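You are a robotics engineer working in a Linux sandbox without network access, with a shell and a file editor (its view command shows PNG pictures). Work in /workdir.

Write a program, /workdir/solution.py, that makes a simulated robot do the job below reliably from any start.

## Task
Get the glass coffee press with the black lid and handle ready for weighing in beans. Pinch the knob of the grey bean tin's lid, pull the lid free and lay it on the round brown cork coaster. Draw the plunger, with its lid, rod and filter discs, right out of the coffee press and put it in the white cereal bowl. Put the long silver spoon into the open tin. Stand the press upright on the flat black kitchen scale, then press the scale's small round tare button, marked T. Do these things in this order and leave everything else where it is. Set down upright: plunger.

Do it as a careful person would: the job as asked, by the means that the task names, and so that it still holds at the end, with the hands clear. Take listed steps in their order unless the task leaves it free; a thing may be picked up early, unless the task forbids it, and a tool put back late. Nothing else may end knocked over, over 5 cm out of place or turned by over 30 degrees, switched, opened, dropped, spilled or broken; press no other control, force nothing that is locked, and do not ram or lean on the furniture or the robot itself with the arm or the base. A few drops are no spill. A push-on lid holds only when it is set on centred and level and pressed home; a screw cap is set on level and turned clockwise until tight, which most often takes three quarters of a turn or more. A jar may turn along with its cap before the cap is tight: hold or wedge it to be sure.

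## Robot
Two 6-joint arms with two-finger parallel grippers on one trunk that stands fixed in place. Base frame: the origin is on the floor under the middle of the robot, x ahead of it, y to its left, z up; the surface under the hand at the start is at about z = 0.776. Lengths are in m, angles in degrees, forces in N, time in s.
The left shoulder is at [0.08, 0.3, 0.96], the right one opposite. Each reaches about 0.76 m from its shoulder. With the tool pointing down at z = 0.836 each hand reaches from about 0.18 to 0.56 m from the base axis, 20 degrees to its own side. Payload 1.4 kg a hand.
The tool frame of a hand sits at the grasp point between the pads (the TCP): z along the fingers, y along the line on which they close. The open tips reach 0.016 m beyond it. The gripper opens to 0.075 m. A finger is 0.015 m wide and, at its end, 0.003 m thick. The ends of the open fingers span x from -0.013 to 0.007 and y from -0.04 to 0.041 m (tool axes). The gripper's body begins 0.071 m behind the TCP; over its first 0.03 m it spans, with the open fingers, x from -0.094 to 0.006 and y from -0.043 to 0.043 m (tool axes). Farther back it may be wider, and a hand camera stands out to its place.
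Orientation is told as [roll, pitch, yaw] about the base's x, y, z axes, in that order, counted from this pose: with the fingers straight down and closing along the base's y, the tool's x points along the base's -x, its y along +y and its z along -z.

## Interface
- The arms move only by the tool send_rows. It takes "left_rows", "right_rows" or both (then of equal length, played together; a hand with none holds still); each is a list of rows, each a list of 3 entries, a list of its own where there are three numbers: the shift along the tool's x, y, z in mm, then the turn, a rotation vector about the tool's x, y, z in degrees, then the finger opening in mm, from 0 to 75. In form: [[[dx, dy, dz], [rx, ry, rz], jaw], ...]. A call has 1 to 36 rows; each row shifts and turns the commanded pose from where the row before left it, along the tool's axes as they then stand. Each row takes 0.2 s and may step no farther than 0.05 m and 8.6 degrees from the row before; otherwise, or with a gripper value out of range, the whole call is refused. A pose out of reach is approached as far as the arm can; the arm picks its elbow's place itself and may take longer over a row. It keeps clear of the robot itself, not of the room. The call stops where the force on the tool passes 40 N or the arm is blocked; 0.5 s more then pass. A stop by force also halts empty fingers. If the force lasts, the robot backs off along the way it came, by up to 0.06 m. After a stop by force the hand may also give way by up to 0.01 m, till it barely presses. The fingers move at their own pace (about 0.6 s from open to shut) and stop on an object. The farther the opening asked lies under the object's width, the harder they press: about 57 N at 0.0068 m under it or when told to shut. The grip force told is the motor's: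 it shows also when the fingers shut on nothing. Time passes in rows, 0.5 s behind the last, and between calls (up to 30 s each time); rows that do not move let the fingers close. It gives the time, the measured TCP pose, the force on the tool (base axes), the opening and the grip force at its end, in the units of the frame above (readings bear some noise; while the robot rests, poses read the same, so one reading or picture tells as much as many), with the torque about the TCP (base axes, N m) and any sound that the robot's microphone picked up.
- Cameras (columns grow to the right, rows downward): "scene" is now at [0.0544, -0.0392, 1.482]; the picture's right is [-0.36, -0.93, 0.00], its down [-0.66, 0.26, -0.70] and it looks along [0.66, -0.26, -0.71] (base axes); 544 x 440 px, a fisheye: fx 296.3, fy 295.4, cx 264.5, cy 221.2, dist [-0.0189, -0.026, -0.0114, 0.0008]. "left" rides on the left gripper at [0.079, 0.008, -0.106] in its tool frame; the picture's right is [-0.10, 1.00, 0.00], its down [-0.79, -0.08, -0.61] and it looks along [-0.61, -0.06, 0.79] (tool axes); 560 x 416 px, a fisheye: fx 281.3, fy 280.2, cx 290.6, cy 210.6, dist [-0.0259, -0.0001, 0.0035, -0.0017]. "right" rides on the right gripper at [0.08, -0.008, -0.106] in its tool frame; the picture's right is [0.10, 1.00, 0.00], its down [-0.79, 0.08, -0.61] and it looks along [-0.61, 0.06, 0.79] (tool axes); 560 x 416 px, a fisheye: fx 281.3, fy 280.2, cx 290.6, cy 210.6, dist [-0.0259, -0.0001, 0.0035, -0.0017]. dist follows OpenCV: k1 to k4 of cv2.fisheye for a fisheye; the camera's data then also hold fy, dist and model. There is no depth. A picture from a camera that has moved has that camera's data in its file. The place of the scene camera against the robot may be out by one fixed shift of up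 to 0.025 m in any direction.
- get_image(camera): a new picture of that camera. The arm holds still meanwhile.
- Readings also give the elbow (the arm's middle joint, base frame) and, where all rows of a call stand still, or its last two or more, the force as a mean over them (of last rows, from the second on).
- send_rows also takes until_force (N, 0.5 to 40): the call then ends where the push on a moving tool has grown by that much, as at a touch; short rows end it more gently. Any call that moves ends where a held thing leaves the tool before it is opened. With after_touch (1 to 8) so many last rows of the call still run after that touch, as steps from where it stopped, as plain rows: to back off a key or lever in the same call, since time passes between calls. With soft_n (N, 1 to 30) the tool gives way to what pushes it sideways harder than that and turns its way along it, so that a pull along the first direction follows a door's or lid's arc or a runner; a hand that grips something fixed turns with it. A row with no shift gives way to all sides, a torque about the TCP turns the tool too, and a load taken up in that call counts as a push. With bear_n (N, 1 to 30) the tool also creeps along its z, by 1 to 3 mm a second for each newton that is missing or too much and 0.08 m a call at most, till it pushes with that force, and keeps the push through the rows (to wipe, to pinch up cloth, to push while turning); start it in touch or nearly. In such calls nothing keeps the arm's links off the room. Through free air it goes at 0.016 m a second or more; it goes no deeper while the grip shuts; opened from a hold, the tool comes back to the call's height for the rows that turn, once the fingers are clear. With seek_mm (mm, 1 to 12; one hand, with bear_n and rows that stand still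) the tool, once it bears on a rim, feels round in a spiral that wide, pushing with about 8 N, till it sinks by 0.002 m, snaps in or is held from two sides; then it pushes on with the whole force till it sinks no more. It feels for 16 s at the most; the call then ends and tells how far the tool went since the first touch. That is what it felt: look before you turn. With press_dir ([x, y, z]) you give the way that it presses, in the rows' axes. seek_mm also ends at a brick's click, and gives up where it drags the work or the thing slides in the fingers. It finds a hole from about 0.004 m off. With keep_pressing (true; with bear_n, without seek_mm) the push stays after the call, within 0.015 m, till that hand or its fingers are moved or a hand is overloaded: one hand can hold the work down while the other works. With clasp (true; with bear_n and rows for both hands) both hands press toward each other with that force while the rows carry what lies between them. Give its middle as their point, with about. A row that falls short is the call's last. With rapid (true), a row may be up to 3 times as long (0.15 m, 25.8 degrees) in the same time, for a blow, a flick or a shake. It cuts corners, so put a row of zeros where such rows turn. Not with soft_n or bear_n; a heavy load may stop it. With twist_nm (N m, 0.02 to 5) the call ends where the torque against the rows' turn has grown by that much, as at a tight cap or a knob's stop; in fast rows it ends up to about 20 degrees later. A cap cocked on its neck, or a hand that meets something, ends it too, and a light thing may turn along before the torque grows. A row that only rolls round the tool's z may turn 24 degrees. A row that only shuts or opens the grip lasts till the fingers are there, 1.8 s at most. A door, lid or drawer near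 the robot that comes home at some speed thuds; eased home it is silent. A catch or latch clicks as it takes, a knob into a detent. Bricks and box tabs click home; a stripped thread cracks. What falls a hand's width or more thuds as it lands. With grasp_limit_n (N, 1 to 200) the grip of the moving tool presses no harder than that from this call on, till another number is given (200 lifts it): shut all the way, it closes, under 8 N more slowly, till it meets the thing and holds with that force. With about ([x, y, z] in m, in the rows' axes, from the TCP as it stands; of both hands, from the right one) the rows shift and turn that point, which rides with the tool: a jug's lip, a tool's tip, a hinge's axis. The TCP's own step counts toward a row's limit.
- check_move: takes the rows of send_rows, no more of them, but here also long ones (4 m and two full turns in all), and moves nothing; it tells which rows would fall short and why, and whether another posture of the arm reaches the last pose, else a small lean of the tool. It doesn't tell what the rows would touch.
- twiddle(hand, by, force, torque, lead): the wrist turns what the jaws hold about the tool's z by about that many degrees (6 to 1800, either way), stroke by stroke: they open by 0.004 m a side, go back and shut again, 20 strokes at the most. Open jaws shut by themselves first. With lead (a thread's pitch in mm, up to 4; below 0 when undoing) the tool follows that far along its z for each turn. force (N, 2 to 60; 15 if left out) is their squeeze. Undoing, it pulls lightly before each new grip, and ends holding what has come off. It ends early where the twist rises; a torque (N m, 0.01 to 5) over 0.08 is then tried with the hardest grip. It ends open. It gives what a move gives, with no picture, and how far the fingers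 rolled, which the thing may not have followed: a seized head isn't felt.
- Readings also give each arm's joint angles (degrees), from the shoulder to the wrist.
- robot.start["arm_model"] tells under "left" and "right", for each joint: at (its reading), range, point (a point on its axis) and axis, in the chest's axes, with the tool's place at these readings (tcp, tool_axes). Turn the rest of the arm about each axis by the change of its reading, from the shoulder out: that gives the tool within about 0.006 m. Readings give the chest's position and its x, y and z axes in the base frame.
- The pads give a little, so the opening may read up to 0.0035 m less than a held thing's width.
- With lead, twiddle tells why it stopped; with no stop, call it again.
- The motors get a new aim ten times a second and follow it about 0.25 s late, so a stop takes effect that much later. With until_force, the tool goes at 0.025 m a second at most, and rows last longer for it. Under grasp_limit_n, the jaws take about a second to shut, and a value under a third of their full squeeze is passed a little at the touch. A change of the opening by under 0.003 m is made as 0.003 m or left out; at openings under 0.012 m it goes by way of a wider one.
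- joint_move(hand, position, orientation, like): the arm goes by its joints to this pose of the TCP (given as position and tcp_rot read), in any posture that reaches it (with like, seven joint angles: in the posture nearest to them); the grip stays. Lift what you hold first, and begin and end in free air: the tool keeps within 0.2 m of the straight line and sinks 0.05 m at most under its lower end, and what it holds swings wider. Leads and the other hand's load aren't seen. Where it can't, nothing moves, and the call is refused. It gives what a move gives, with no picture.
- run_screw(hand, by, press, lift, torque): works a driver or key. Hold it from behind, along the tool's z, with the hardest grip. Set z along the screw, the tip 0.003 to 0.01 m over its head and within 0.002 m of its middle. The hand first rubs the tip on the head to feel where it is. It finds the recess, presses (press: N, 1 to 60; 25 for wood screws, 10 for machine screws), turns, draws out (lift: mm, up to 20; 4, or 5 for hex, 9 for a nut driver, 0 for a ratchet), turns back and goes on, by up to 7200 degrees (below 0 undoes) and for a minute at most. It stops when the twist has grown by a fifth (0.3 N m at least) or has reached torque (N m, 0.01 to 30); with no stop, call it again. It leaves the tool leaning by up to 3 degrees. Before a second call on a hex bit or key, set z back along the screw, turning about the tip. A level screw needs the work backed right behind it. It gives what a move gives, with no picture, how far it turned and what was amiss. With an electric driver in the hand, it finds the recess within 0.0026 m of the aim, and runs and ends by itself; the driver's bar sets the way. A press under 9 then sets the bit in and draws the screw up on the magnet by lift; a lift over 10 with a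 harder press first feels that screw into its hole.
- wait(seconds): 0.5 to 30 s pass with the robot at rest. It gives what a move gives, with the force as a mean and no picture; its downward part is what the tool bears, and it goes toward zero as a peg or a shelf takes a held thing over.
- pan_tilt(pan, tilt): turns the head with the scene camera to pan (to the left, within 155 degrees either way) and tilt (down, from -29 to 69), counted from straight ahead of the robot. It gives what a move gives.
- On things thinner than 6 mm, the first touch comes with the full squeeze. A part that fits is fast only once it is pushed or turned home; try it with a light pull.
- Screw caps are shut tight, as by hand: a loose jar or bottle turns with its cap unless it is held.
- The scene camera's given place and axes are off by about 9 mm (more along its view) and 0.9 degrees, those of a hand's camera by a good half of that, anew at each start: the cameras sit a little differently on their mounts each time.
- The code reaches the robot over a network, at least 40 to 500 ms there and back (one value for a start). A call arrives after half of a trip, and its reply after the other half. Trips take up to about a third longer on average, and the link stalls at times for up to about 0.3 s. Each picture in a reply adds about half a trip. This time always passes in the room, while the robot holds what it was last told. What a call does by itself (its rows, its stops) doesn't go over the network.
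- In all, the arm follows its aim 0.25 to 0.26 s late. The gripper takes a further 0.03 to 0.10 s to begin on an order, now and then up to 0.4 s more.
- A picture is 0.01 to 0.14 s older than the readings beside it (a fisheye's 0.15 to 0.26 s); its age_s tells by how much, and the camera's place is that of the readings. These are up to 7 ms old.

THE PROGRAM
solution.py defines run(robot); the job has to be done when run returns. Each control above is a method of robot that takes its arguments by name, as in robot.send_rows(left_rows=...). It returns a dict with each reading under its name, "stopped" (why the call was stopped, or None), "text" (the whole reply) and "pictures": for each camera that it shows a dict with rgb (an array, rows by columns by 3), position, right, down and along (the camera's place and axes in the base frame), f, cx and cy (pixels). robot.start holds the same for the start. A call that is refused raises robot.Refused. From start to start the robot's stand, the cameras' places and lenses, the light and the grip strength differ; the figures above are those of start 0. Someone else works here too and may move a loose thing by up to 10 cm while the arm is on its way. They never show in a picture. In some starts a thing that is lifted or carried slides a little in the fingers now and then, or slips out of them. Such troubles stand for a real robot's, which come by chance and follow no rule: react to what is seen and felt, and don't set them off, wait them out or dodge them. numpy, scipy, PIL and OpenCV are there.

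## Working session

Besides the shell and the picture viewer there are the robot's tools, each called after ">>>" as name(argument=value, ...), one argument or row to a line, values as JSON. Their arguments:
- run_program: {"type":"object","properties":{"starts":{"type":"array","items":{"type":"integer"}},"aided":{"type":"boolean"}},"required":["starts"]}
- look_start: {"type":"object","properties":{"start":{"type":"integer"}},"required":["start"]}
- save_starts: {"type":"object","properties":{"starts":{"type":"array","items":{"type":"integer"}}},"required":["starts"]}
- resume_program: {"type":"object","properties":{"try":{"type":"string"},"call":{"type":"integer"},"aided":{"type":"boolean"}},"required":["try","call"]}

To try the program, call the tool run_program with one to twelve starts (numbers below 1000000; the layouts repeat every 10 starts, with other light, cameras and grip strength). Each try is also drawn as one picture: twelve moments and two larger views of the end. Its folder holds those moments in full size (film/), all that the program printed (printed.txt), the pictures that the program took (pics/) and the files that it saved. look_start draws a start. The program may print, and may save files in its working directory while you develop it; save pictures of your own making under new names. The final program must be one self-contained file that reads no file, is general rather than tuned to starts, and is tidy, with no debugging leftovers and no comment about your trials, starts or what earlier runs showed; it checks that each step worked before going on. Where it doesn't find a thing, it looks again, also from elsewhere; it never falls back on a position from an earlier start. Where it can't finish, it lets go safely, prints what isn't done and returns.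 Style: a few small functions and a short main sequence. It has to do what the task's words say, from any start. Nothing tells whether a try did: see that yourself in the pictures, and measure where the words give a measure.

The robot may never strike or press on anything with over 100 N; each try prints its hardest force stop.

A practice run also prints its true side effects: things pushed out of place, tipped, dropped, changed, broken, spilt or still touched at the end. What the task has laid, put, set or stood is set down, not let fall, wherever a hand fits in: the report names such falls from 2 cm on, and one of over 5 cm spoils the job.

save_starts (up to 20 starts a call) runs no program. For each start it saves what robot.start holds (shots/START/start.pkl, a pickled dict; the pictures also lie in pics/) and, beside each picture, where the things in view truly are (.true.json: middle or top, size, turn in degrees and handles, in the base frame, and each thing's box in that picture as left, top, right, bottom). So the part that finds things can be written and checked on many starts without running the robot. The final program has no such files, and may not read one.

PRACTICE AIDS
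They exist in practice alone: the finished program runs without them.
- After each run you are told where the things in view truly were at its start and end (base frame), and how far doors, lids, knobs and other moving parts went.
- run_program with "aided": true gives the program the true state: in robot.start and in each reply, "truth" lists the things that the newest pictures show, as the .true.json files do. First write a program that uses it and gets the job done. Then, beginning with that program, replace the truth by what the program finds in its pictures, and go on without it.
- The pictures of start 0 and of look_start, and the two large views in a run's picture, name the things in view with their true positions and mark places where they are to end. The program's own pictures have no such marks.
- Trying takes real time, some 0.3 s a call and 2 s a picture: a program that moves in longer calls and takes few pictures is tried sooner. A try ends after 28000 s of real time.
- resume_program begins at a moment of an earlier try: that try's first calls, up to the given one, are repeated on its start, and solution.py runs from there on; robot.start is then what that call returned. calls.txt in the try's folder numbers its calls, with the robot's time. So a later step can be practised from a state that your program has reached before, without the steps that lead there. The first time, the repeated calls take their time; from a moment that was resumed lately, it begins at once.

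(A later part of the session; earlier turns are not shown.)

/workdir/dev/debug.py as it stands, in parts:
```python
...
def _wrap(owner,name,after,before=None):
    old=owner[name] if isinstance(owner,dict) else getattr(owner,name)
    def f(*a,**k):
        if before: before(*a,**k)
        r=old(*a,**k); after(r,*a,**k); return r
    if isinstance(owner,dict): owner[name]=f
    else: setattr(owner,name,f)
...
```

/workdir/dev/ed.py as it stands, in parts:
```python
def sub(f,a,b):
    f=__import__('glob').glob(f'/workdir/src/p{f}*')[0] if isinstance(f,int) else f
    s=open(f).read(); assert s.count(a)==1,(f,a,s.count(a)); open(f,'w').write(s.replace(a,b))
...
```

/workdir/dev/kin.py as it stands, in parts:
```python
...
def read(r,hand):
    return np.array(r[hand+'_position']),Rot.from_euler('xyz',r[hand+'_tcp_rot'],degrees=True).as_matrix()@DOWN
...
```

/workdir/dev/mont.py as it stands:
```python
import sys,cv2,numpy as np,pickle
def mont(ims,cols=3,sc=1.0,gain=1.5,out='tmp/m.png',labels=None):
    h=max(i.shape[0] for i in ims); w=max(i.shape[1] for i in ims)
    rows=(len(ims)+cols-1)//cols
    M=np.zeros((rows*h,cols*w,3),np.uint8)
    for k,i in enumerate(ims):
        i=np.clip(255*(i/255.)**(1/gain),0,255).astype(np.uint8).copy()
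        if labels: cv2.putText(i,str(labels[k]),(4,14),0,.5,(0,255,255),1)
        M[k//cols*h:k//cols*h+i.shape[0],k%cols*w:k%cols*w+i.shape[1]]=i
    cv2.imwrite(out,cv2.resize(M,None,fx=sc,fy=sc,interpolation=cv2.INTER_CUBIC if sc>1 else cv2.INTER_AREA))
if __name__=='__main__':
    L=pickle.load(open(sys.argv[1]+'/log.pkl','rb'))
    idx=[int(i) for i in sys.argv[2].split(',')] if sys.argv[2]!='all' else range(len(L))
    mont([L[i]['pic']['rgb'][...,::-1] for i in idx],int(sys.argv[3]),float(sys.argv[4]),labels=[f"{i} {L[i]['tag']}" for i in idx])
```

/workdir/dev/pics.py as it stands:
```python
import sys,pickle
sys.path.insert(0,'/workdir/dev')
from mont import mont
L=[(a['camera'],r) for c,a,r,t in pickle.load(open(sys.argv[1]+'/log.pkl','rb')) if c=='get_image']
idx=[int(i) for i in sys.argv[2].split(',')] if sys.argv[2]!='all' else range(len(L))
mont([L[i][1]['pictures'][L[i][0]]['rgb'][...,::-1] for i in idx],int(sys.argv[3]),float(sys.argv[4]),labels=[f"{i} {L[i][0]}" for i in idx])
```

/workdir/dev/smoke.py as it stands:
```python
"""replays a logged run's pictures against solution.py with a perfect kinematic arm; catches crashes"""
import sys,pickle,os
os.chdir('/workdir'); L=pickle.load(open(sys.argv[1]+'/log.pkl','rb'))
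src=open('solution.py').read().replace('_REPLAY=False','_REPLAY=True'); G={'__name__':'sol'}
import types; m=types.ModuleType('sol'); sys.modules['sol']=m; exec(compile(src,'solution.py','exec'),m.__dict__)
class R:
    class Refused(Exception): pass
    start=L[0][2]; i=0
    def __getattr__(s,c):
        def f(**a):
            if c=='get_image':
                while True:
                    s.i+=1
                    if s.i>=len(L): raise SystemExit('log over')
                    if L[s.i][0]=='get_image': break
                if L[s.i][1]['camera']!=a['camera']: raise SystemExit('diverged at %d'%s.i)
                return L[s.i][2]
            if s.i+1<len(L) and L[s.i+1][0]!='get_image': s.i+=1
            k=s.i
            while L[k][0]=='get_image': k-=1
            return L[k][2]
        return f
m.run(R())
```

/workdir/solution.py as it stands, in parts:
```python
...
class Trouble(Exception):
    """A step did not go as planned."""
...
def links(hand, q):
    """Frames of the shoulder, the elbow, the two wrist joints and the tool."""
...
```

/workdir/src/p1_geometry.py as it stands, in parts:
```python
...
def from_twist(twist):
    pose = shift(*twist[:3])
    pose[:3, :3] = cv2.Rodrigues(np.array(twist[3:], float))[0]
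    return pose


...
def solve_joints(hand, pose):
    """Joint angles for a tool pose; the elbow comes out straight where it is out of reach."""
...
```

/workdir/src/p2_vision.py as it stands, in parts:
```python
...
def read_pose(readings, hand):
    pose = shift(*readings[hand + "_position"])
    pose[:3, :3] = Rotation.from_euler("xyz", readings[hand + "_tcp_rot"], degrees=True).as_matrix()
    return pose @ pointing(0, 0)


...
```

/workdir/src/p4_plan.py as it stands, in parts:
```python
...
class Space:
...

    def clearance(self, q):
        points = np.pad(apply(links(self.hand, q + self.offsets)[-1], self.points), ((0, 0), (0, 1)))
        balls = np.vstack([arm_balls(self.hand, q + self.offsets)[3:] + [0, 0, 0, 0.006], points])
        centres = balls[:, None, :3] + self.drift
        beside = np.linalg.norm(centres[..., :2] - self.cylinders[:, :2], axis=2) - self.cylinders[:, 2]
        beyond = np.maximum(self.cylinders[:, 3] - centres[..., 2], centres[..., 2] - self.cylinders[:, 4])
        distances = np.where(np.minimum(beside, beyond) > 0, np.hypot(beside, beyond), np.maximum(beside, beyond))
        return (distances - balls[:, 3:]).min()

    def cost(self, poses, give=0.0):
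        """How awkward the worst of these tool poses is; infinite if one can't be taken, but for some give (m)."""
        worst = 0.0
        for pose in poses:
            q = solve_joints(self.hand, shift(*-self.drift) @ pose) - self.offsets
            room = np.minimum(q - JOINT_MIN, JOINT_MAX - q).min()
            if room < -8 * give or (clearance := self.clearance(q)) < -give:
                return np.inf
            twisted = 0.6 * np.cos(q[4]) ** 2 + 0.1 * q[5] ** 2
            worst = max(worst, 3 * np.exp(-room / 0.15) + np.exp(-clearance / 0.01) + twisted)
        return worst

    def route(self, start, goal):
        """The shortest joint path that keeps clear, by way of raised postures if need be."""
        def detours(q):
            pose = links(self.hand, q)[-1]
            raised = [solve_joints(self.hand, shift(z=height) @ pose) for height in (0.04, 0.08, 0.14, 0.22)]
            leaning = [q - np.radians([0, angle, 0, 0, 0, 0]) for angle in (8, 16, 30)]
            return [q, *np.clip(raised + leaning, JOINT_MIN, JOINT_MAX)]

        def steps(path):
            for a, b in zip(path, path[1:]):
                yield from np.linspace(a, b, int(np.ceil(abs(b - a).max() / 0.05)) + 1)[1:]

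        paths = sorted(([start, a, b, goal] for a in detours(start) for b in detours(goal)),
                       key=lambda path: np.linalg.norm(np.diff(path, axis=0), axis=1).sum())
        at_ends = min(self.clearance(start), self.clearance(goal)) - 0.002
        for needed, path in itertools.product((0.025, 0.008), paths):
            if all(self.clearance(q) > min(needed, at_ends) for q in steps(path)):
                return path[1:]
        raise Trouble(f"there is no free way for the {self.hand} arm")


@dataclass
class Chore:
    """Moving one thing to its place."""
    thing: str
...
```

```bash
cd /workdir; cat src/p3_search.py; grep -n -B6 -A12 'GRIP press' runs/028_start206/out.txt | head -60; cat dev/tr.py
```

```text
# ---------------------------------------------------------------- searching the counter

def square(half, step):
    """Level offsets on a grid."""
    ticks = np.arange(-half, half + step / 2, step)
    return np.array(list(itertools.product(ticks, ticks, [0.0])))


class Search:
    """Scores many poses of one thing in one picture by its outline, as a start for the fit."""

    pivot = np.zeros(3)

    def __init__(self, world, view, name):
        self.view, self.camera = view, world.in_camera(view, ["base"], world.mean)[0]
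        clear = world.clear_mask(view, name if world.known(name) else None, world.riders(name))
        self.image = np.where(clear[..., None] > 0, view.maps, np.nan)
        self.shape = [(apply(world.seat(rider), points), tone) for rider in world.riders(name) if rider != "spoon"
                      for points, tone in SHAPES[rider]] + SHAPES[name]

    def probe(self, pose, offsets, points):
        """The picture's values at the thing's points (columns), for each offset of its pose (rows)."""
        points = apply(self.camera @ pose, points) + (offsets @ self.camera[:3, :3].T)[:, None]
        return sample(self.image, self.view.project(points.astype(np.float32)))

    def score(self, pose, offsets, rough):
        count = 40 + 10 * len(self.shape)
        points, outward, tones = outline(self.shape, inverse(self.camera @ pose)[:3, 3], count)
        outward = outward * (0.007 if rough else 0.004)
        inside, outside = self.probe(pose, offsets, points - outward), self.probe(pose, offsets, points + outward)
        steps, clutter, scores = inside - outside, outside - np.roll(outside, 1, 1), []
        for tone in set(tones):
            edge, noise = (np.tanh(contrast(values[:, tones == tone], tone) / 3) for values in (steps, clutter))
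            scores.append(np.nan_to_num(edge - 0.5 * abs(noise)).mean(1))
        return np.mean(scores, 0) * min(2 * len(points) / count, 1)

    def best(self, poses, offsets, rough, count):
        """The best (score, pose) pairs among these poses at these offsets, each at a place of its own."""
        scores = np.array([self.score(pose, offsets, rough) for pose in poses])
        places, found = np.array(poses)[:, None, :3, 3] + offsets, []
        for _ in range(count):
            i, k = np.unravel_index(np.argmax(scores), scores.shape)
            found.append((scores[i, k], shift(*offsets[k]) @ poses[i]))
            scores[np.linalg.norm(places - places[i, k], axis=2) < 0.04] = -1
        return found

    def polish(self, pose, turns, half=0.012):
        pivot = shift(*apply(pose, self.pivot))
        poses = [pivot @ spin(2, turn) @ inverse(pivot) @ pose for turn in np.radians(turns)]
        return self.best(poses, square(half, 0.003), False, 1)[0]

    def everywhere(self, stance, rough_turns, fine_turns):
        """Likely (score, pose) pairs within the arms' reach, the best first."""
        tiles = [tile for tile in square(1.0, 0.2) + stance[2, 3] * UP
                 if min(np.linalg.norm(tile - shoulder(hand)) for hand in SIDE) < 0.95
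                 and unit(apply(self.camera, tile))[2] > 0.5]
        poses = [shift(*tile[:2]) @ spin(2, turn) @ stance for tile in tiles for turn in np.radians(rough_turns)]
        found = [self.polish(pose, fine_turns) for _, pose in self.best(poses, square(0.095, 0.01), True, 8)]
        return sorted(found, key=first, reverse=True)


def strip(begin, end, *sides):
    """Points along the spoon and to its sides, given in mm."""
    return np.vstack([spoon_handle(np.linspace(begin, end, 9) / 1000) + [0, y / 1000, 0] for y in sides])


class SpoonSearch(Search):
    """The mirroring spoon has no steady outline: it shows as fine detail and glints on the plain counter."""

    pivot = np.array([0.064, 0, 0])
    blob = [lathe([(8, 8), (17, 10)], x=64)[::4]], [lathe([(42, 0), (54, 0)], x=64)[::3]]
    whole = ([strip(36, 92, -8, -4, 0, 4, 8), strip(-30, 25, -3, 0, 3), strip(-92, -35, -4, 0, 4),
              strip(46, 82, 11, 16), strip(46, 82, -11, -16)],
             [strip(104, 130, -8, 0, 8), strip(40, 90, -40, -33, 33, 40), strip(-30, 24, -20, -15, 15, 20),
              strip(-100, -35, -20, -14, 14, 20), strip(-135, -104, -3, 3)])

    def __init__(self, world, view):
        super().__init__(world, view, "spoon")
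        light = view.maps[..., 0]
        clear = cv2.erode(np.isfinite(self.image[..., 0]).astype(np.uint8), np.ones((7, 7))) > 0
        detail = blur(abs(blur(light, 0.8) - blur(light, 2)), 1.3)
        detail = np.tanh((detail / max(3.5 * np.median(detail[clear]), 0.01)) ** 2)
        glints = cv2.morphologyEx(light, cv2.MORPH_TOPHAT, np.ones((15, 15)))
        self.image = np.where(clear[..., None], np.dstack([detail, glints, light]), np.nan)

    def match(self, pose, offsets, pattern, hidden):
        """How well the strips on the spoon are filled with detail, and those around it are free of it."""
        filled, free = ([self.probe(pose, offsets, points)[..., 0] for points in strips] for strips in pattern)
        shares = [np.nan_to_num(values, nan=hidden).mean(1) for values in filled + [1 - values for values in free]]
        return (np.mean(shares, 0) + np.min(shares, 0)) / 2

    def score(self, pose, offsets, rough):
        filled, free = pattern = self.blob if rough else self.whole
        glints = [np.nan_to_num(self.probe(pose, offsets, points)[..., 1]).max(1) for points in filled[:3]]
        uneven = np.ma.masked_invalid(self.probe(pose, offsets, np.vstack(free))[..., 2]).std(1).filled(1)
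        return self.match(pose, offsets, pattern, 0.55) * (0.6 + np.minimum(glints, 0.4).mean(0)) - uneven

    def sideways(self, pose):
        """The best (score, pose) close beside a pose, where parts of the spoon may be out of the picture."""
        offsets = np.outer(np.linspace(-0.012, 0.012, 17), pose[:3, 1])
        turned = {turn: pose @ spin(2, np.radians(turn)) for turn in range(-8, 9)}
        return max(((score - abs(turn) / 200, shift(*offset) @ pose) for turn, pose in turned.items()
                    for score, offset in zip(self.match(pose, offsets, self.whole, 0.8), offsets)), key=first)


SEATED, DROPPED, SLIPPED = spread(1.0, 0.3), spread(5.0, 4.0), spread([4, 4, 10], 4.0)
NESTS = {"lid": ("tin", shift(z=0.115)), "plunger": ("press", shift(z=0.215))}
PLACES = {"lid": ("coaster", shift(z=0.006 + FOOT["lid"])), "plunger": ("bowl", shift(z=0.0145 + FOOT["plunger"])),
          "press": ("scale", shift(0, 0.018, 0.018))}
TURNS = {"press": (range(0, 360, 45), range(0, 360, 8)), "scale": (range(0, 360, 12), range(-8, 9, 2)),
         "spoon": ([0], range(0, 360, 3))}


def sliding(name, distance):
    """Doubt about a thing that may have slid by some mm on what it stands on."""
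    return spread([distance, distance, 0.05], [0.01, 0.01, distance / 2 if name in TURNS else 0.01])


def guesses(world, view, name):
    """Where a lost thing may be: (score, pose, what carries it, doubt), on other things first."""
    rough_turns, fine_turns = TURNS.get(name, ([0], [0]))
    for holder, seat in (perches[name] for perches in (PLACES, NESTS) if name in perches):
        if world.known(holder):
            trial = world.supposing(name, holder, seat, DROPPED)
            yield *Search(trial, view, name).polish(trial.pose(name), fine_turns, 0.03), holder, DROPPED
    if name != "plunger":
        found = Search(world, view, name).everywhere(shift(z=world.counter + FOOT.get(name, 0)), rough_turns, fine_turns)
        marks, radius = ([name], 0.25) if world.known(name) else (world.things, 0.45)
        near = [pair for pair in found if min((gap(pair[1], world.pose(mark))[0] for mark in marks), default=0) < radius]
        for score, pose in near[:2]:
            yield score, pose, "counter", sliding(name, 15)


def locate(world, view, name):
    """Looks for a thing, with what it carries, everywhere in the picture, and tells whether it is found."""
    names, trials = [name, *(set(world.riders(name)) - {"spoon"})], []
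    for score, pose, holder, doubt in guesses(world, view, name):
        if score > (0.27 if holder == "counter" else 0.12):
            trial = world.supposing(name, holder, inverse(world.pose(holder)) @ pose, doubt)
            hits, seen, _ = np.sum(list(trial.fit(view, names)[2].values()), 0)
            if hits > 0.52 * (seen + 2):
                trials.append((score + hits / seen, trial))
    _, trial = max(trials, key=first, default=(0, None))
    found = trial is not None and name in trial.observe(view, names)
    if found:
        vars(world).update(vars(trial))
    return found


def note_spoon(world, score, pose):
    """Takes a sighting of the lying spoon if it is good enough, and tells whether it is."""
    if score > 0.6:
        world.put("spoon", "counter", shift(z=-world.counter) @ pose, sliding("spoon", 3))
    return score > 0.6


def sight_spoon(world, view):
    """The likeliest (score, pose) of the lying spoon; far from the tin it is less likely."""
    found = SpoonSearch(world, view).everywhere(shift(z=world.counter), *TURNS["spoon"])
    return max(((score - 0.4 * max(gap(pose, world.pose("tin"))[0] - 0.3, 0), pose) for score, pose in found), key=first)


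def patch(world, view, image, name, xs, ys, height):
    """An image's values on a level grid on a thing."""
    points = np.dstack([*np.meshgrid(xs, ys), np.full((len(ys), len(xs)), height)])
    return sample(image, view.project(apply(world.in_camera(view, [name], world.mean)[0], points)))


def spoon_in_tin(world, view):
    """Whether the spoon shows as a light streak across the tin's dark mouth."""
    ticks = np.linspace(-0.04, 0.04, 41)
    mouth = np.hypot(*np.meshgrid(ticks, ticks)) < 0.037
    light, clear = (patch(world, view, image, "tin", ticks, ticks, 0.09)
                    for image in (view.maps[..., 0], world.clear_mask(view, "tin", ["spoon"])))
    streaks = cv2.morphologyEx(blur(light, 1), cv2.MORPH_TOPHAT, np.ones((11, 11))) * clear
    return np.percentile(streaks[mouth], 98) > (0.28 if world.holder.get("spoon") == "tin" else 0.55)


def shows_zero(world, view):
    """Whether the scale's display holds a short reading, which leaves both of its ends blank."""
    ticks = np.linspace(-0.027, 0.027, 55)
    light = patch(world, view, view.maps[..., 0], "scale", ticks, np.linspace(-0.093, -0.077, 17), 0.018)
    ink = np.ptp(light, axis=0)
    return ink[abs(ticks) > 0.02].mean() < 0.4 * ink[abs(ticks) < 0.016].mean()
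116-  released lid(0,2,1) plunger(3,1,-1) press(2,1,0 y0) scale(3,3,0 y0) tin(1,2,0) coaster(-1,2,0) bowl(3,0,0) spoon(-7,9,15 y-3 t59/53)
117-  look 28 left left:0.79/113 plunger:0.56/74(3,1,-1) press:0.63/186(2,1,0 y0) tin:0.78/55(1,2,0) bowl:0.23/55w0.26(2,1,0) 
118-  look 29 scene lid:0.71/135(0,3,1) plunger:0.87/93(3,1,-1) press:0.83/173(2,1,0 y0) scale:0.82/101(3,3,0 y0) tin:0.69/84(1,2,0) bowl:0.83/53(2,1,0) 
119-DONE spoon
120-  look 30 scene lid:0.70/135(0,3,1) plunger:0.87/93(3,1,-1) press:0.83/173(2,1,0 y0) scale:0.82/101(3,3,0 y0) tin:0.69/84(1,2,0) bowl:0.84/53(2,1,0) 
121-  not yet press
122:GRIP press right z [ 0.    0.95 -0.31] cpu 37
123-    . reach 122 r 223.8 err [ 0  1 -3] 1.0 lag [-0.4 -0.1 -0.6  0.8 -1.1 -0.7] Fz 0.6 w 0.0437 q [ 43  -6 169 -46 130  14]
124-  look 31 right right:0.73/115 plunger:0.92/61(3,2,-2) press:0.16/216w0.17(30,47,9 y34 t0/63) tin:0.93/44(1,2,0) bowl:0.37/92w0.38(2,2,0) MISSING
125-TROUBLE the press isn't where it was
126-  look 32 scene lid:0.71/135(0,3,0) plunger:0.87/93(3,2,-2) press:0.27/179w0.28(30,47,9 y34 t0/63) scale:0.83/101(3,3,0 y0) tin:0.65/84(1,2,0) bowl:0.75/53(2,2,0) MISSING
127-    search [(0.23, [0.4, -0.19]), (0.22, [0.16, -0.35]), (0.21, [0.34, -0.54])]
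128-  locate press False counter  
129-  look 33 scene lid:0.67/135(0,3,0) plunger:0.87/93(3,2,-2) press:0.26/177w0.27(30,47,9 y34 t0/63) scale:0.82/101(3,3,0 y0) tin:0.66/84(1,2,0) bowl:0.74/53(2,2,0) MISSING
130-    search [(0.19, [0.15, -0.35]), (0.19, [0.9, -0.57]), (0.19, [0.36, -0.17])]
131-  locate press False counter  
132-  look 34 scene lid:0.69/135(0,3,0) plunger:0.87/93(3,2,-2) press:0.27/177w0.27(30,47,9 y34 t0/63) scale:0.82/101(4,3,0 y0) tin:0.67/84(1,2,0) bowl:0.74/53(2,2,0) MISSING
133-    search [(0.2, [0.34, -0.56]), (0.2, [0.36, -0.17]), (0.2, [0.78, -0.44])]
134-  locate press False counter  
from lib import *
L=pickle.load(open(sys.argv[1]+'/log.pkl','rb')); a,b=sys.argv[2:4]; old=None
for i in range(int(sys.argv[4]),int(sys.argv[5])+1):
    c,ar,r,T=L[i]; s='%s tilt %s yaw %s'%(np.round((np.array(T[a]['centre'])-T[b]['centre'])*1000),T[a].get('tilt'),T[a]['yaw'])
    if s!=old: print(i,c,list(r.get('pictures',{})),s)
    old=s
print(T[a])
```

```bash
cd /workdir; export OMP_NUM_THREADS=1; python dev/tr.py runs/028_start206 'coffee press' 'bean tin' 110 130; ls runs/028_start206 runs/028_start206/film; sed -n 115,130p runs/028_start206/calls.txt | cut -c1-200; python dev/pics.py runs/028_start206 30,31,32,35 2 1
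```

```text
110 send_rows [] [  -7. -250.   42.] tilt 0 yaw -91.0
122 send_rows [] [ -35. -296.   32.] tilt 63 yaw -125.0
{'name': 'coffee press', 'centre': [0.401, -0.154, 0.846], 'size': [0.154, 0.096, 0.173], 'yaw': -125.0, 'tilt': 63, 'foot_top_z': [0.748, 0.944], 'handles': [[0.368, -0.215, 0.834]]}
runs/028_start206:
calls.txt
film
film.png
log.pkl
out.txt
pics
printed.txt
solution.py

runs/028_start206/film:
00_0s.png
01_451s.png
02_775s.png
03_1047s.png
04_1158s.png
05_1269s.png
06_1351s.png
07_1404s.png
08_1458s.png
09_1539s.png
10_1594s.png
11_1644s.png
115 214.5 s joint_move
116 215.6 s pan_tilt
117 215.7 s get_image
118 217.0 s pan_tilt
119 217.1 s get_image
120 218.6 s send_rows
121 220.5 s joint_move
122 223.8 s send_rows
123 223.8 s get_image
124 227.7 s send_rows
125 229.6 s joint_move
126 230.7 s pan_tilt
127 230.8 s get_image
128 237.5 s send_rows
129 239.0 s joint_move
130 241.0 s send_rows
```

View /workdir/tmp/m.png

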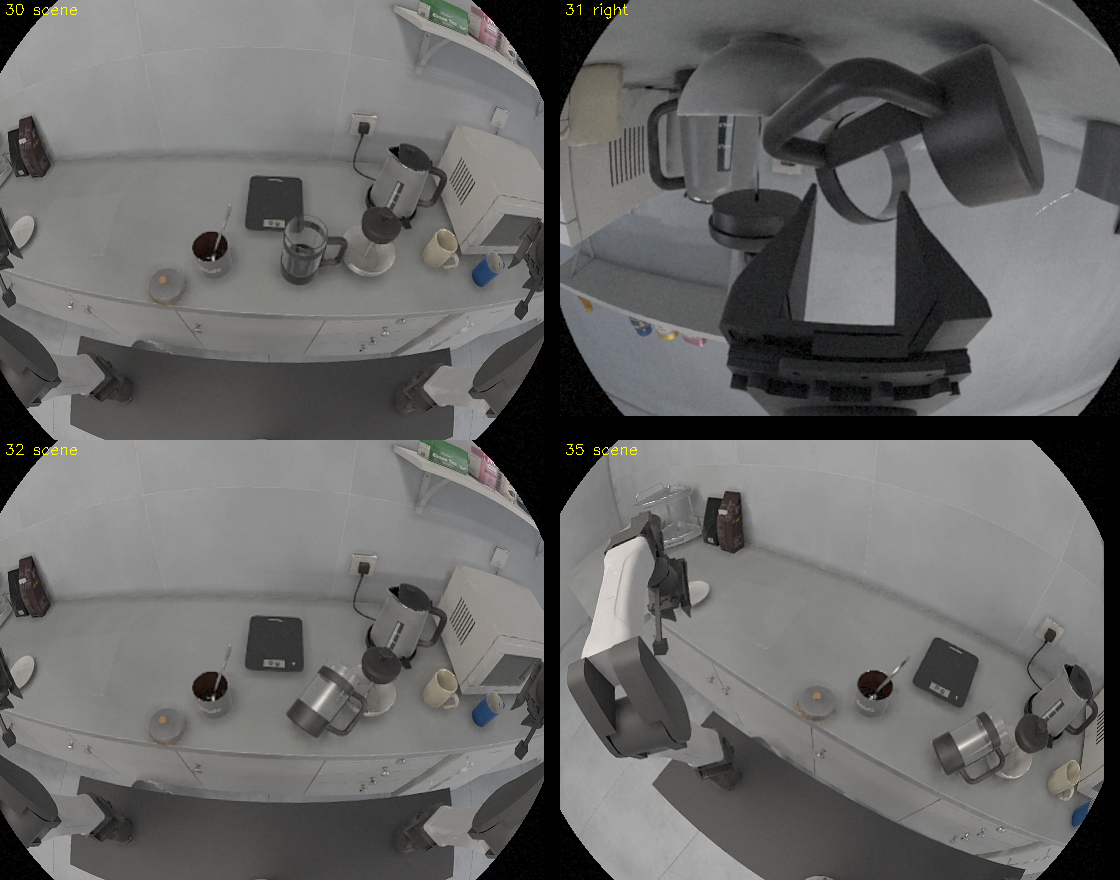

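```bash
cd /workdir; export OMP_NUM_THREADS=1; cat dev/lib.py | head -40; cat > dev/t29.py <<'E'
from lib import *
L=pickle.load(open('runs/028_start206/log.pkl','rb'))
old={}
for i,(c,a,r,T) in enumerate(L[:125]):
    for n,t in T.items():
        if n in old and np.linalg.norm(np.array(t['centre'])-old[n])>0.01 and n in('coffee press','cereal bowl','kitchen scale','bean tin','coaster'): print(i,c,n,old[n],t['centre'])
        old[n]=t['centre']
c,a,r,T=L[122]
P=read_pose(L[121][2],'right')
print(P[:3,3])
for row in a['right_rows']:
    P=P@from_twist(np.r_[np.array(row[0])/1000,np.radians(row[1])]); print(np.round(P[:3,3],3),np.round(P[:3,2],2),np.round(np.degrees(solve_joints('right',P))))
print(r['text'][:1500])
print(L[121][3]['coffee press'])
E
python dev/t29.py
```

```text
import sys,pickle,glob,time,json
sys.path.insert(0,'/workdir/dev')
from mont import mont
LAST={}
def DEBUG(view,scores): LAST.update(scores)
for f in sorted(glob.glob('/workdir/src/p*.py')): exec(compile(open(f).read(),f,'exec'))
np.set_printoptions(suppress=True,linewidth=200)
TRUE=dict(press='plunger',tin='bean tin',coaster='coaster',bowl='cereal bowl',scale='kitchen scale',spoon='spoon')
def truepose(T,m):
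    z=[T[k]['foot_top_z'][0] for k in ('bean tin','coaster','cereal bowl','kitchen scale') if k in T][0]
    t=T[TRUE[m]]; return shift(*t['centre'][:2],z)@spin(2,np.radians(t['yaw']))
def overlay(w,v,rgb):
    im=rgb[...,::-1].copy(); names=w.things+([v.camera] if v.camera in SIDE else [])
    for n,P in zip(names,w.in_camera(v,names,w.mean)):
        for u,vv in v.project(apply(P,w.contour(v,n,P)[0])):
            if 0<=u<im.shape[1]-1 and 0<=vv<im.shape[0]-1: im[int(round(vv)),int(round(u))]=(0,255,0)
    return im
def fmt(sc): return ' '.join(f'{k}:{a/max(b,1):.2f}/{b}' for k,(a,b,*_) in sc.items())
def shot(s):
    st=pickle.load(open(f'shots/{s}/start.pkl','rb')); th={}
    for f in glob.glob(f'shots/{s}/pics/*.true.json'):
        for t in json.load(open(f))['things']: th[t['name']]=t
    return st,th
def looks(run):
    """(index, world, view, rgb, truth) for each look of a run"""
    L=pickle.load(open(run+'/log.pkl','rb')); n=-1; last=L[0][2]
    for c,a,r,t in L:
        if c!='get_image': last=r; continue
        n+=1
        if 'world' in a:
            w=World.__new__(World); w.__dict__=a['world']; p=r['pictures'][a['camera']]
            yield n,w,View(a['camera'],p,last),p['rgb'],t
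def spoon_true(w,T):
    t=T['spoon']; off=w.pose('tin')[:2,3]-np.array(T['bean tin']['centre'][:2]) if w.known('tin') else 0
    return shift(*(np.array(t['centre'][:2])+off),w.counter)@spin(2,np.radians(t['yaw']))
def rect(w,v,img,P,xs,ys,z):
    X,Y=np.meshgrid(xs,ys); pts=np.dstack([X,Y,z(X) if callable(z) else 0*X+z])
    return sample(img,v.project(apply(w.in_camera(v,['base'],w.mean)[0]@P,pts)))Traceback (most recent call last):
  File "/workdir/dev/t29.py", line 7, in <module>
    old[n]=t['centre']
           ~^^^^^^^^^^
KeyError: 'centre'
```

```bash
cd /workdir; export OMP_NUM_THREADS=1; sed -i "s/for n,t in T.items():/for n,t in [(n,t) for n,t in T.items() if 'centre' in t]:/" dev/t29.py; python dev/t29.py
```

```text
122 send_rows coffee press [0.429, -0.108, 0.856] [0.401, -0.154, 0.846]
[ 0.2639 -0.1113  1.0718]
[ 0.278 -0.105  1.058] [ 0.41  0.34 -0.85] [ 43. -13. 101.  60.  92.   1.]
[ 0.291 -0.099  1.044] [ 0.44  0.33 -0.83] [ 43. -12. 105.  54.  93.   2.]
[ 0.311 -0.093  1.019] [ 0.52  0.31 -0.8 ] [ 43. -12. 111.  44.  97.   3.]
[ 0.328 -0.091  0.996] [ 0.59  0.28 -0.76] [ 43. -11. 117.  34. 101.   4.]
[ 0.342 -0.091  0.974] [ 0.65  0.26 -0.71] [ 43. -10. 124.  24. 105.   6.]
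[ 0.352 -0.095  0.953] [ 0.71  0.23 -0.66] [ 43. -10. 130.  14. 109.   7.]
[ 0.358 -0.101  0.934] [ 0.77  0.19 -0.61] [ 43.  -9. 137.   4. 112.   8.]
[ 0.361 -0.111  0.917] [ 0.82  0.16 -0.56] [ 43.  -8. 143.  -7. 116.  10.]
[ 0.361 -0.124  0.902] [ 0.86  0.12 -0.5 ] [ 43.  -8. 149. -17. 120.  11.]
[ 0.357 -0.139  0.891] [ 0.89  0.07 -0.44] [ 43.  -7. 156. -27. 124.  12.]
[ 0.35  -0.157  0.882] [ 0.92  0.03 -0.38] [ 43.  -6. 162. -37. 128.  14.]
[ 0.341 -0.176  0.876] [ 0.94 -0.02 -0.33] [ 43.  -5. 169. -47. 131.  15.]
[ 0.341 -0.176  0.876] [ 0.94 -0.02 -0.33] [ 43.  -5. 169. -47. 131.  15.]
time_s: 223.8
left_position: [0.2368, 0.5122, 1.0702]
left_tcp_rot: [0.2, -30.1, 50.1]
left_force: [-0.9, -1.4, -2.6]
left_torque: [0.09, -0.05, 0.1]
left_width: 0.032
left_gripper_force: 0.1
left_joint angles: [-50.1, -14.1, 0.0, 98.3, 65.6, 90.3, 0.0]
left_elbow: [0.032, 0.2659, 1.216]
right_position: [0.3407, -0.1777, 0.8767]
right_tcp_rot: [-11.0, -69.9, 10.7]
right_force: [0.9, 1.4, 0.6]
right_torque: [-0.06, 0.09, 0.07]
right_width: 0.0437
right_gripper_force: 0.1
right_joint angles: [42.6, -6.1, 0.0, 168.6, -46.1, 130.5, 13.9]
right_elbow: [0.054, -0.306, 1.2221]
right joints allow a turn about the tool's z of: [40.0, -140.0]
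chest position: [-0.0001, 0.0, 0.96]
chest axes: [[1.0, 0.0, 0.0], [0.0, 1.0, 0.0], [0.0, 0.0, 1.0]]
head pan, tilt: [2.9, 52.0]
{'name': 'coffee press', 'centre': [0.429, -0.108, 0.856], 'size': [0.154, 0.096, 0.173], 'yaw': -91.0, 'tilt': 0, 'foot_top_z': [0.769, 0.942], 'handles': [[0.428, -0.179, 0.864]]}
```

```bash
cd /workdir; export OMP_NUM_THREADS=1; python - <<'E'
import pickle
L=pickle.load(open('runs/028_start206/log.pkl','rb'))
rows=L[122][1]['right_rows']
open('solution.py','w').write('''
ROWS=%r
def run(robot):
    def show(r):
        t=[t for t in r['truth'] if t['name']=='coffee press']
        print(r['time_s'],r['right_position'],[(x['centre'],x['yaw'],x['tilt']) for x in t])
    show(robot.start)
    for row in ROWS:
        show(robot.send_rows(right_rows=[row]))
    raise SystemExit('diagnosis only')
'''%rows)
E
```

```text
(no output)
```

>>> resume_program(
  try="028_start206",
  call=121,
  aided=true,
)

```text
start 206: the program crashed; ended at 231 s after 13 calls; force stops 0; side effects: coffee press is still touched; picture: runs/029_start206/film.png
truly, at the start (base frame, m): bean tin middle [0.435, 0.138, 0.814], turned -91.0 degrees; plunger middle [0.43, -0.082, 0.892], turned -91.0 degrees; cereal bowl middle [0.456, -0.262, 0.803], turned -91.0 degrees; spoon middle [0.518, 0.267, 0.778], turned -91.0 degrees; coffee press middle [0.429, -0.108, 0.856], turned -91.0 degrees; kitchen scale pan top [0.669, -0.017, 0.787], turned -91.0 degrees; kitchen scale tare button middle [0.564, -0.07, 0.788], slid to -0.0 (shut 0.0, open 0.002); coaster middle [0.352, 0.26, 0.772], turned -91.0 degrees; lid middle [0.435, 0.138, 0.867], turned -91.0 degrees; mug middle [0.45, -0.512, 0.817], turned -151.0 degrees; top cutlery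 unit drawer middle [0.522, -0.407, 0.65], slid to 0.0 (shut 0.0, open 0.437); kettle middle [0.658, -0.429, 0.883], turned -111.0 degrees; kettle lid middle [0.668, -0.403, 0.984], turned to -0.0 degrees (shut 0.0, open 82.0); kettle base middle [0.669, -0.4, 0.781], turned -111.0 degrees; kitchen scale middle [0.651, -0.016, 0.778], turned -91.0 degrees; mug middle [0.386, -0.699, 0.817], turned -91.0 degrees
truly, at the end (base frame, m): bean tin middle [0.436, 0.142, 0.814], turned -92.0 degrees; plunger middle [0.457, -0.262, 0.886], turned -113.0 degrees; cereal bowl middle [0.456, -0.262, 0.803], turned -91.0 degrees; spoon middle [0.463, 0.124, 0.847], turned 154.0 degrees; coffee press middle [0.372, -0.134, 0.858], turned -97.0 degrees; kitchen scale pan top [0.669, -0.017, 0.787], turned -91.0 degrees; kitchen scale tare button middle [0.564, -0.07, 0.788], slid to -0.0 (shut 0.0, open 0.002); kitchen scale middle [0.651, -0.016, 0.778], turned -91.0 degrees; kettle switch middle [0.559, -0.417, 0.807], turned to 0.0 degrees (shut 0.0, open 14.0); lid middle [0.355, 0.261, 0.797], turned -81.0 degrees; mug middle [0.45, -0.512, 0.817], turned -151.0 degrees; kettle lid middle [0.668, -0.403, 0.984], turned to -0.0 degrees (shut 0.0, open 82.0); coaster middle [0.354, 0.263, 0.772], turned -91.0 degrees; kettle middle [0.658, -0.429, 0.883], turned -111.0 degrees; top cutlery unit drawer middle [0.522, -0.407, 0.65], slid to 0.0 (shut 0.0, open 0.437); kettle base middle [0.669, -0.4, 0.781], turned -111.0 degrees
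truly, parts that move: kitchen scale tare button slides from 0 (shut) to 2 (open) mm: -0 at the start, -0 to -0 on the way, -0 at the end; top cutlery unit drawer slides from 0 (shut) to 437 (open) mm: 0 at the start, 0 to 0 on the way, 0 at the end; kettle lid turns from 0 (shut) to 82 (open) degrees: -0 at the start, -0 to -0 on the way, -0 at the end; microwave door turns from 0 (shut) to 100 (open) degrees: 0 at the start, 0 to 0 on the way, 0 at the end; kettle switch turns from 0 (shut) to 14 (open) degrees: 0 at the start, 0 to 0 on the way, 0 at the end
220.5 [0.2639, -0.1115, 1.0717] [([0.429, -0.108, 0.856], -91.0, 0)]
221.4 [0.2744, -0.1064, 1.0599] [([0.429, -0.108, 0.856], -91.0, 0)]
222.2 [0.2868, -0.1008, 1.0448] [([0.429, -0.108, 0.856], -91.0, 0)]
223.0 [0.3076, -0.0947, 1.0218] [([0.429, -0.108, 0.856], -91.0, 0)]
223.8 [0.3239, -0.0937, 0.9975] [([0.429, -0.108, 0.856], -91.0, 0)]
224.6 [0.3375, -0.0936, 0.9759] [([0.404, -0.11, 0.856], -92.0, 0)]
225.5 [0.3488, -0.0963, 0.9554] [([0.374, -0.109, 0.856], -90.0, 0)]
226.3 [0.3606, -0.0991, 0.9439] [([0.374, -0.109, 0.856], -90.0, 0)]
227.1 [0.3716, -0.1033, 0.9423] [([0.375, -0.112, 0.857], -90.0, 2)]
227.9 [0.3778, -0.1096, 0.9429] [([0.377, -0.115, 0.857], -90.0, 5)]
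228.8 [0.3786, -0.1175, 0.9438] [([0.378, -0.119, 0.858], -92.0, 7)]
229.8 [0.3732, -0.1306, 0.9435] [([0.375, -0.125, 0.858], -94.0, 11)]
230.6 [0.3645, -0.147, 0.9408] [([0.372, -0.134, 0.858], -97.0, 17)]
231.4 [0.3646, -0.1471, 0.9409] [([0.372, -0.134, 0.858], -97.0, 17)]
diagnosis only
```

```bash
cd /workdir/dev; export OMP_NUM_THREADS=1; cat ed.py; python - <<'E'
from ed import *
sub(4,'''    def clearance(self, q):
''','''    def clearances(self, q):
        """How far the arm and its load are from each obstacle."""
''')
sub(4,"return (distances - balls[:, 3:]).min()","return (distances - balls[:, 3:]).min(0)")
sub(4,"self.clearance(q)) < -give","self.clearances(q).min()) < -give")
sub(4,'"""The shortest joint path that keeps clear, by way of raised postures if need be."""','"""A short joint path that gives all obstacles a wide berth, by way of raised postures if need be."""')
s=open('../src/p4_plan.py').read()
a=s.index("        def steps(path):"); b=s.index("\n\n@dataclass")
s=s[:a]+'''        at_ends, least, best = np.minimum(self.clearances(start), self.clearances(goal)), np.inf, None
        paths = [[start, a, b, goal] for a in detours(start) for b in detours(goal)]
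        for length, path in sorted(zip(np.linalg.norm(np.diff(paths, axis=1), axis=2).sum(1), paths), key=first):
            if length < least - 0.1:
                legs = [np.linspace(a, b, int(abs(b - a).max() / 0.05) + 2) for a, b in zip(path, path[1:])]
                room = np.min([self.clearances(q) for q in np.vstack(legs)], 0)
                cost = length + 6 * (np.exp(-room / 0.03) - np.exp(-at_ends / 0.03)).max()
                if cost < least and room.min() > min(0.008, at_ends.min() - 0.002):
                    least, best = cost, path[1:]
        if best is None:
            raise Trouble(f"there is no free way for the {self.hand} arm")
        return best
'''+s[b:]
open('../src/p4_plan.py','w').write(s)
E
cd ..; cat >> dev/debug.py <<'E'
def _route(r,s,a,b):
    path=[a,*r]; room=np.min([s.clearances(q) for x,y in zip(path,path[1:]) for q in np.linspace(x,y,12)],0); ends=np.minimum(s.clearances(a),s.clearances(b))
    k=np.argmax(np.exp(-room/.03)-np.exp(-ends/.03)); z=[links(s.hand,q)[-1][2,3] for q in path]
    if ends[k]-room[k]>.005 and room[k]<.07 or z[1]!=z[0] or z[2]!=z[3]: print('      route room %.0f/%.0f obst %d up %.2f %.2f cpu %.1f'%(room[k]*1000,ends[k]*1000,k,z[1]-z[0],z[2]-z[3],time.process_time()-_T0[0]))
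_T0=[0]
_wrap(Space,'route',_route,lambda *a:_T0.__setitem__(0,time.process_time()))
E
grep -n "clearance\b" dev/*.py | head; cat src/p*.py dev/debug.py > solution.py; python dev/smoke.py runs/028_start205 | tail -30; cat dev/last.sh dev/sum.sh
```

```text
def sub(f,a,b):
    f=__import__('glob').glob(f'/workdir/src/p{f}*')[0] if isinstance(f,int) else f
    s=open(f).read(); assert s.count(a)==1,(f,a,s.count(a)); open(f,'w').write(s.replace(a,b))
def span(f,a,z,b):
    f=__import__('glob').glob(f'/workdir/src/p{f}*')[0] if isinstance(f,int) else f
    s=open(f).read(); i=s.index(a); j=s.index(z,i) if z else len(s); open(f,'w').write(s[:i]+b+s[j:])
  look 43 scene lid:0.65/135(7,-1,-1) press:0.85/82(5,-4,3 y0) scale:0.68/95(9,-3,-1 y0) tin:0.67/85(7,-3,-1) bowl:0.85/56(8,-7,-1) 
    . move 171 r 347.4 err [-1  0  3] 0.3 lag [ 0.3  0.9  1.1  5.7  1.3 -2.4] Fz -1.7 w 0.0135 q [ 14  49  81 -23  96   2]
    . move 172 r 349.1 err [-1  0  3] 0.2 lag [ 0.3  0.8  1.   6.   1.2 -2.3] Fz -1.5 w 0.0135 q [ 14  51  82 -24  96   2]
    . settle 173 r 350.4 err [-1  0 -2] 0.4 lag [ 0.3  0.9  1.3  5.6  0.8 -2.1] Fz -2.2 w 0.0135 q [ 14  51  82 -25  95   2]
    . move 174 r 352.2 err [ 1 -1  7] 0.8 lag [ 0.   0.7  1.1  5.4  0.3 -1.6] Fz -0.2 w 0.0135 q [ 14  52  82 -27  96   2]
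    . bear 175 r 353.9 0.0 lag [ 0.  -0.9 -0.  -0.1 -0.3  0.3] Fz 1.7 w 0.0135 q [ 14  53  82 -28  96   2]
    . set_jaw 177 r 357.1 14.0 lag [ 0.1 -0.1 -0.1  0.1 -0.   0. ] Fz -0.3 w 0.0145 q [ 14  53  82 -27  96   2]
    . set_jaw 178 r 358.7 17.5 lag [ 0.1 -0.1 -0.1  0.1 -0.   0.1] Fz 0.6 w 0.0175 q [ 14  53  82 -27  96   2]
    . set_jaw 179 r 360.4 44 lag [ 0.1 -0.1 -0.1  0.1 -0.   0. ] Fz 0.5 w 0.0445 q [ 14  53  82 -27  96   2]
    . move 180 r 363.2 err [-1 -1 -4] 0.5 lag [-0.3  0.9 -0.4  0.7 -0.4 -0.2] Fz -1.9 w 0.0445 q [ 14  43  97 -33  96   2]
  released lid(7,-1,-1) plunger(9,-6,-2) press(3,-3,-1 y-1) scale(9,-3,-1 y0) tin(7,-3,-1) coaster(6,0,-1) bowl(8,-7,-1) spoon(4,1,16 y2 t59/48)
  look 44 right right:0.74/111 press:0.71/185(5,-2,-1 y0) 
  look 45 scene lid:0.65/135(6,-1,-1) plunger:0.80/95(9,-6,-3) press:0.86/135(8,-3,-1 y0) scale:0.68/95(9,-3,-1 y0) tin:0.71/85(7,-3,-1) bowl:0.84/72(8,-7,-1) 
DONE press
  look 46 scene lid:0.64/135(6,-1,-1) plunger:0.80/95(9,-6,-3) press:0.88/135(9,-3,-1 y0) scale:0.69/96(9,-3,-1 y0) tin:0.70/85(7,-2,-1) bowl:0.84/72(8,-7,-1) 
    . reach 190 r 379.1 err [-1  2 -3] 0.2 lag [ 0.1 -0.6  1.1 -0.2  0.5  0.4] Fz -0.7 w 0.0 q [18 30 81 40 86 -9]
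  look 47 right press:0.87/102(8,-3,0 y0) scale:0.64/96(8,-3,-1 y0) tin:0.72/87(7,-3,-1) 
      route room 49/54 obst 17 up 0.00 0.07 cpu 0.0
    . reach 192 r 381.3 err [1 0 0] 0.6 lag [-0.3 -0.8  1.  -0.3 -0.4 -0.2] Fz -0.8 w 0.0 q [19 43 77 31 87 -8]
  look 48 right scale:0.66/100(9,-1,-1 y-1) tin:0.85/46(7,-3,-1) 
    . move 194 r 384.2 err [-1 -1  0] 0.3 lag [-0.3 -0.7  0.6 -0.3 -0.1 -0.4] Fz -0.1 w 0.0 q [20 51 69 31 88 -7]
    . settle 194 r 384.2 err [-1 -1  0] 0.3 lag [-0.3 -0.7  0.6 -0.3 -0.1 -0.4] Fz -0.1 w 0.0 q [20 51 69 31 88 -7]
    . move 195 r 385.9 err [0 1 6] 0.4 lag [-0.1 -1.3 -0.3  0.8  0.1 -0.2] Fz 2.3 w 0.0 q [20 51 71 29 87 -7]
    !! 196 {'heard': 'click'}
    . bear 196 r 387.3 -4 lag [-0.2 -2.7 -1.  -1.3  0.1 -0.2] Fz 8.9 w 0.0 q [20 51 71 29 87 -7]
    . bear 197 r 388.7 0.0 lag [-0.1 -1.1 -0.2  0.6  0.1 -0.2] Fz 3.8 w 0.0 q [20 52 71 29 87 -7]
    . move 198 r 391.7 err [-2 -1 -5] 0.6 lag [ 0.1  0.9 -0.1 -0.6  0.1  0.2] Fz -0.7 w 0.0 q [19 43 75 34 87 -7]
  look 49 right scale:0.62/101(9,-1,-1 y0) tin:0.81/50(7,-3,-1) 
DONE tare
END cpu 47
#!/bin/bash
cd /workdir; N=$(ls runs | tail -1 | cut -c1-3); dev/sum.sh $N | sed -E 's/runs\///; s/(pop|click|snap)@[0-9]+ //g' | cut -c1-500; OMP_NUM_THREADS=1 python3 dev/tr3.py "$N*"
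#!/bin/bash
for d in runs/$1_start*; do echo "== $d: $(grep -E 'TROUBLE|!!|GRIP|DONE|MISSING|Trace|Error|END|^Not' $d/out.txt | sed -E "s/ z \[.*//; s/^ +!! ([0-9]+) \{'heard': '([a-z, ]+)'\}/\2@\1/; s/^ +look ([0-9]+) ([a-z]+).*MISSING/miss\1\2/; s/GRIP [a-z]+ (.)[a-z]+/\1/; s/DONE ([a-z]+)/[\1]/" | sed -E 's/^ +!! ([0-9]+) .*stopped.*/!!\1/; s/; the commanded.*//; s/TROUBLE/T:/' | uniq | cut -c1-120 | tr '\n' ' ')"; done
```

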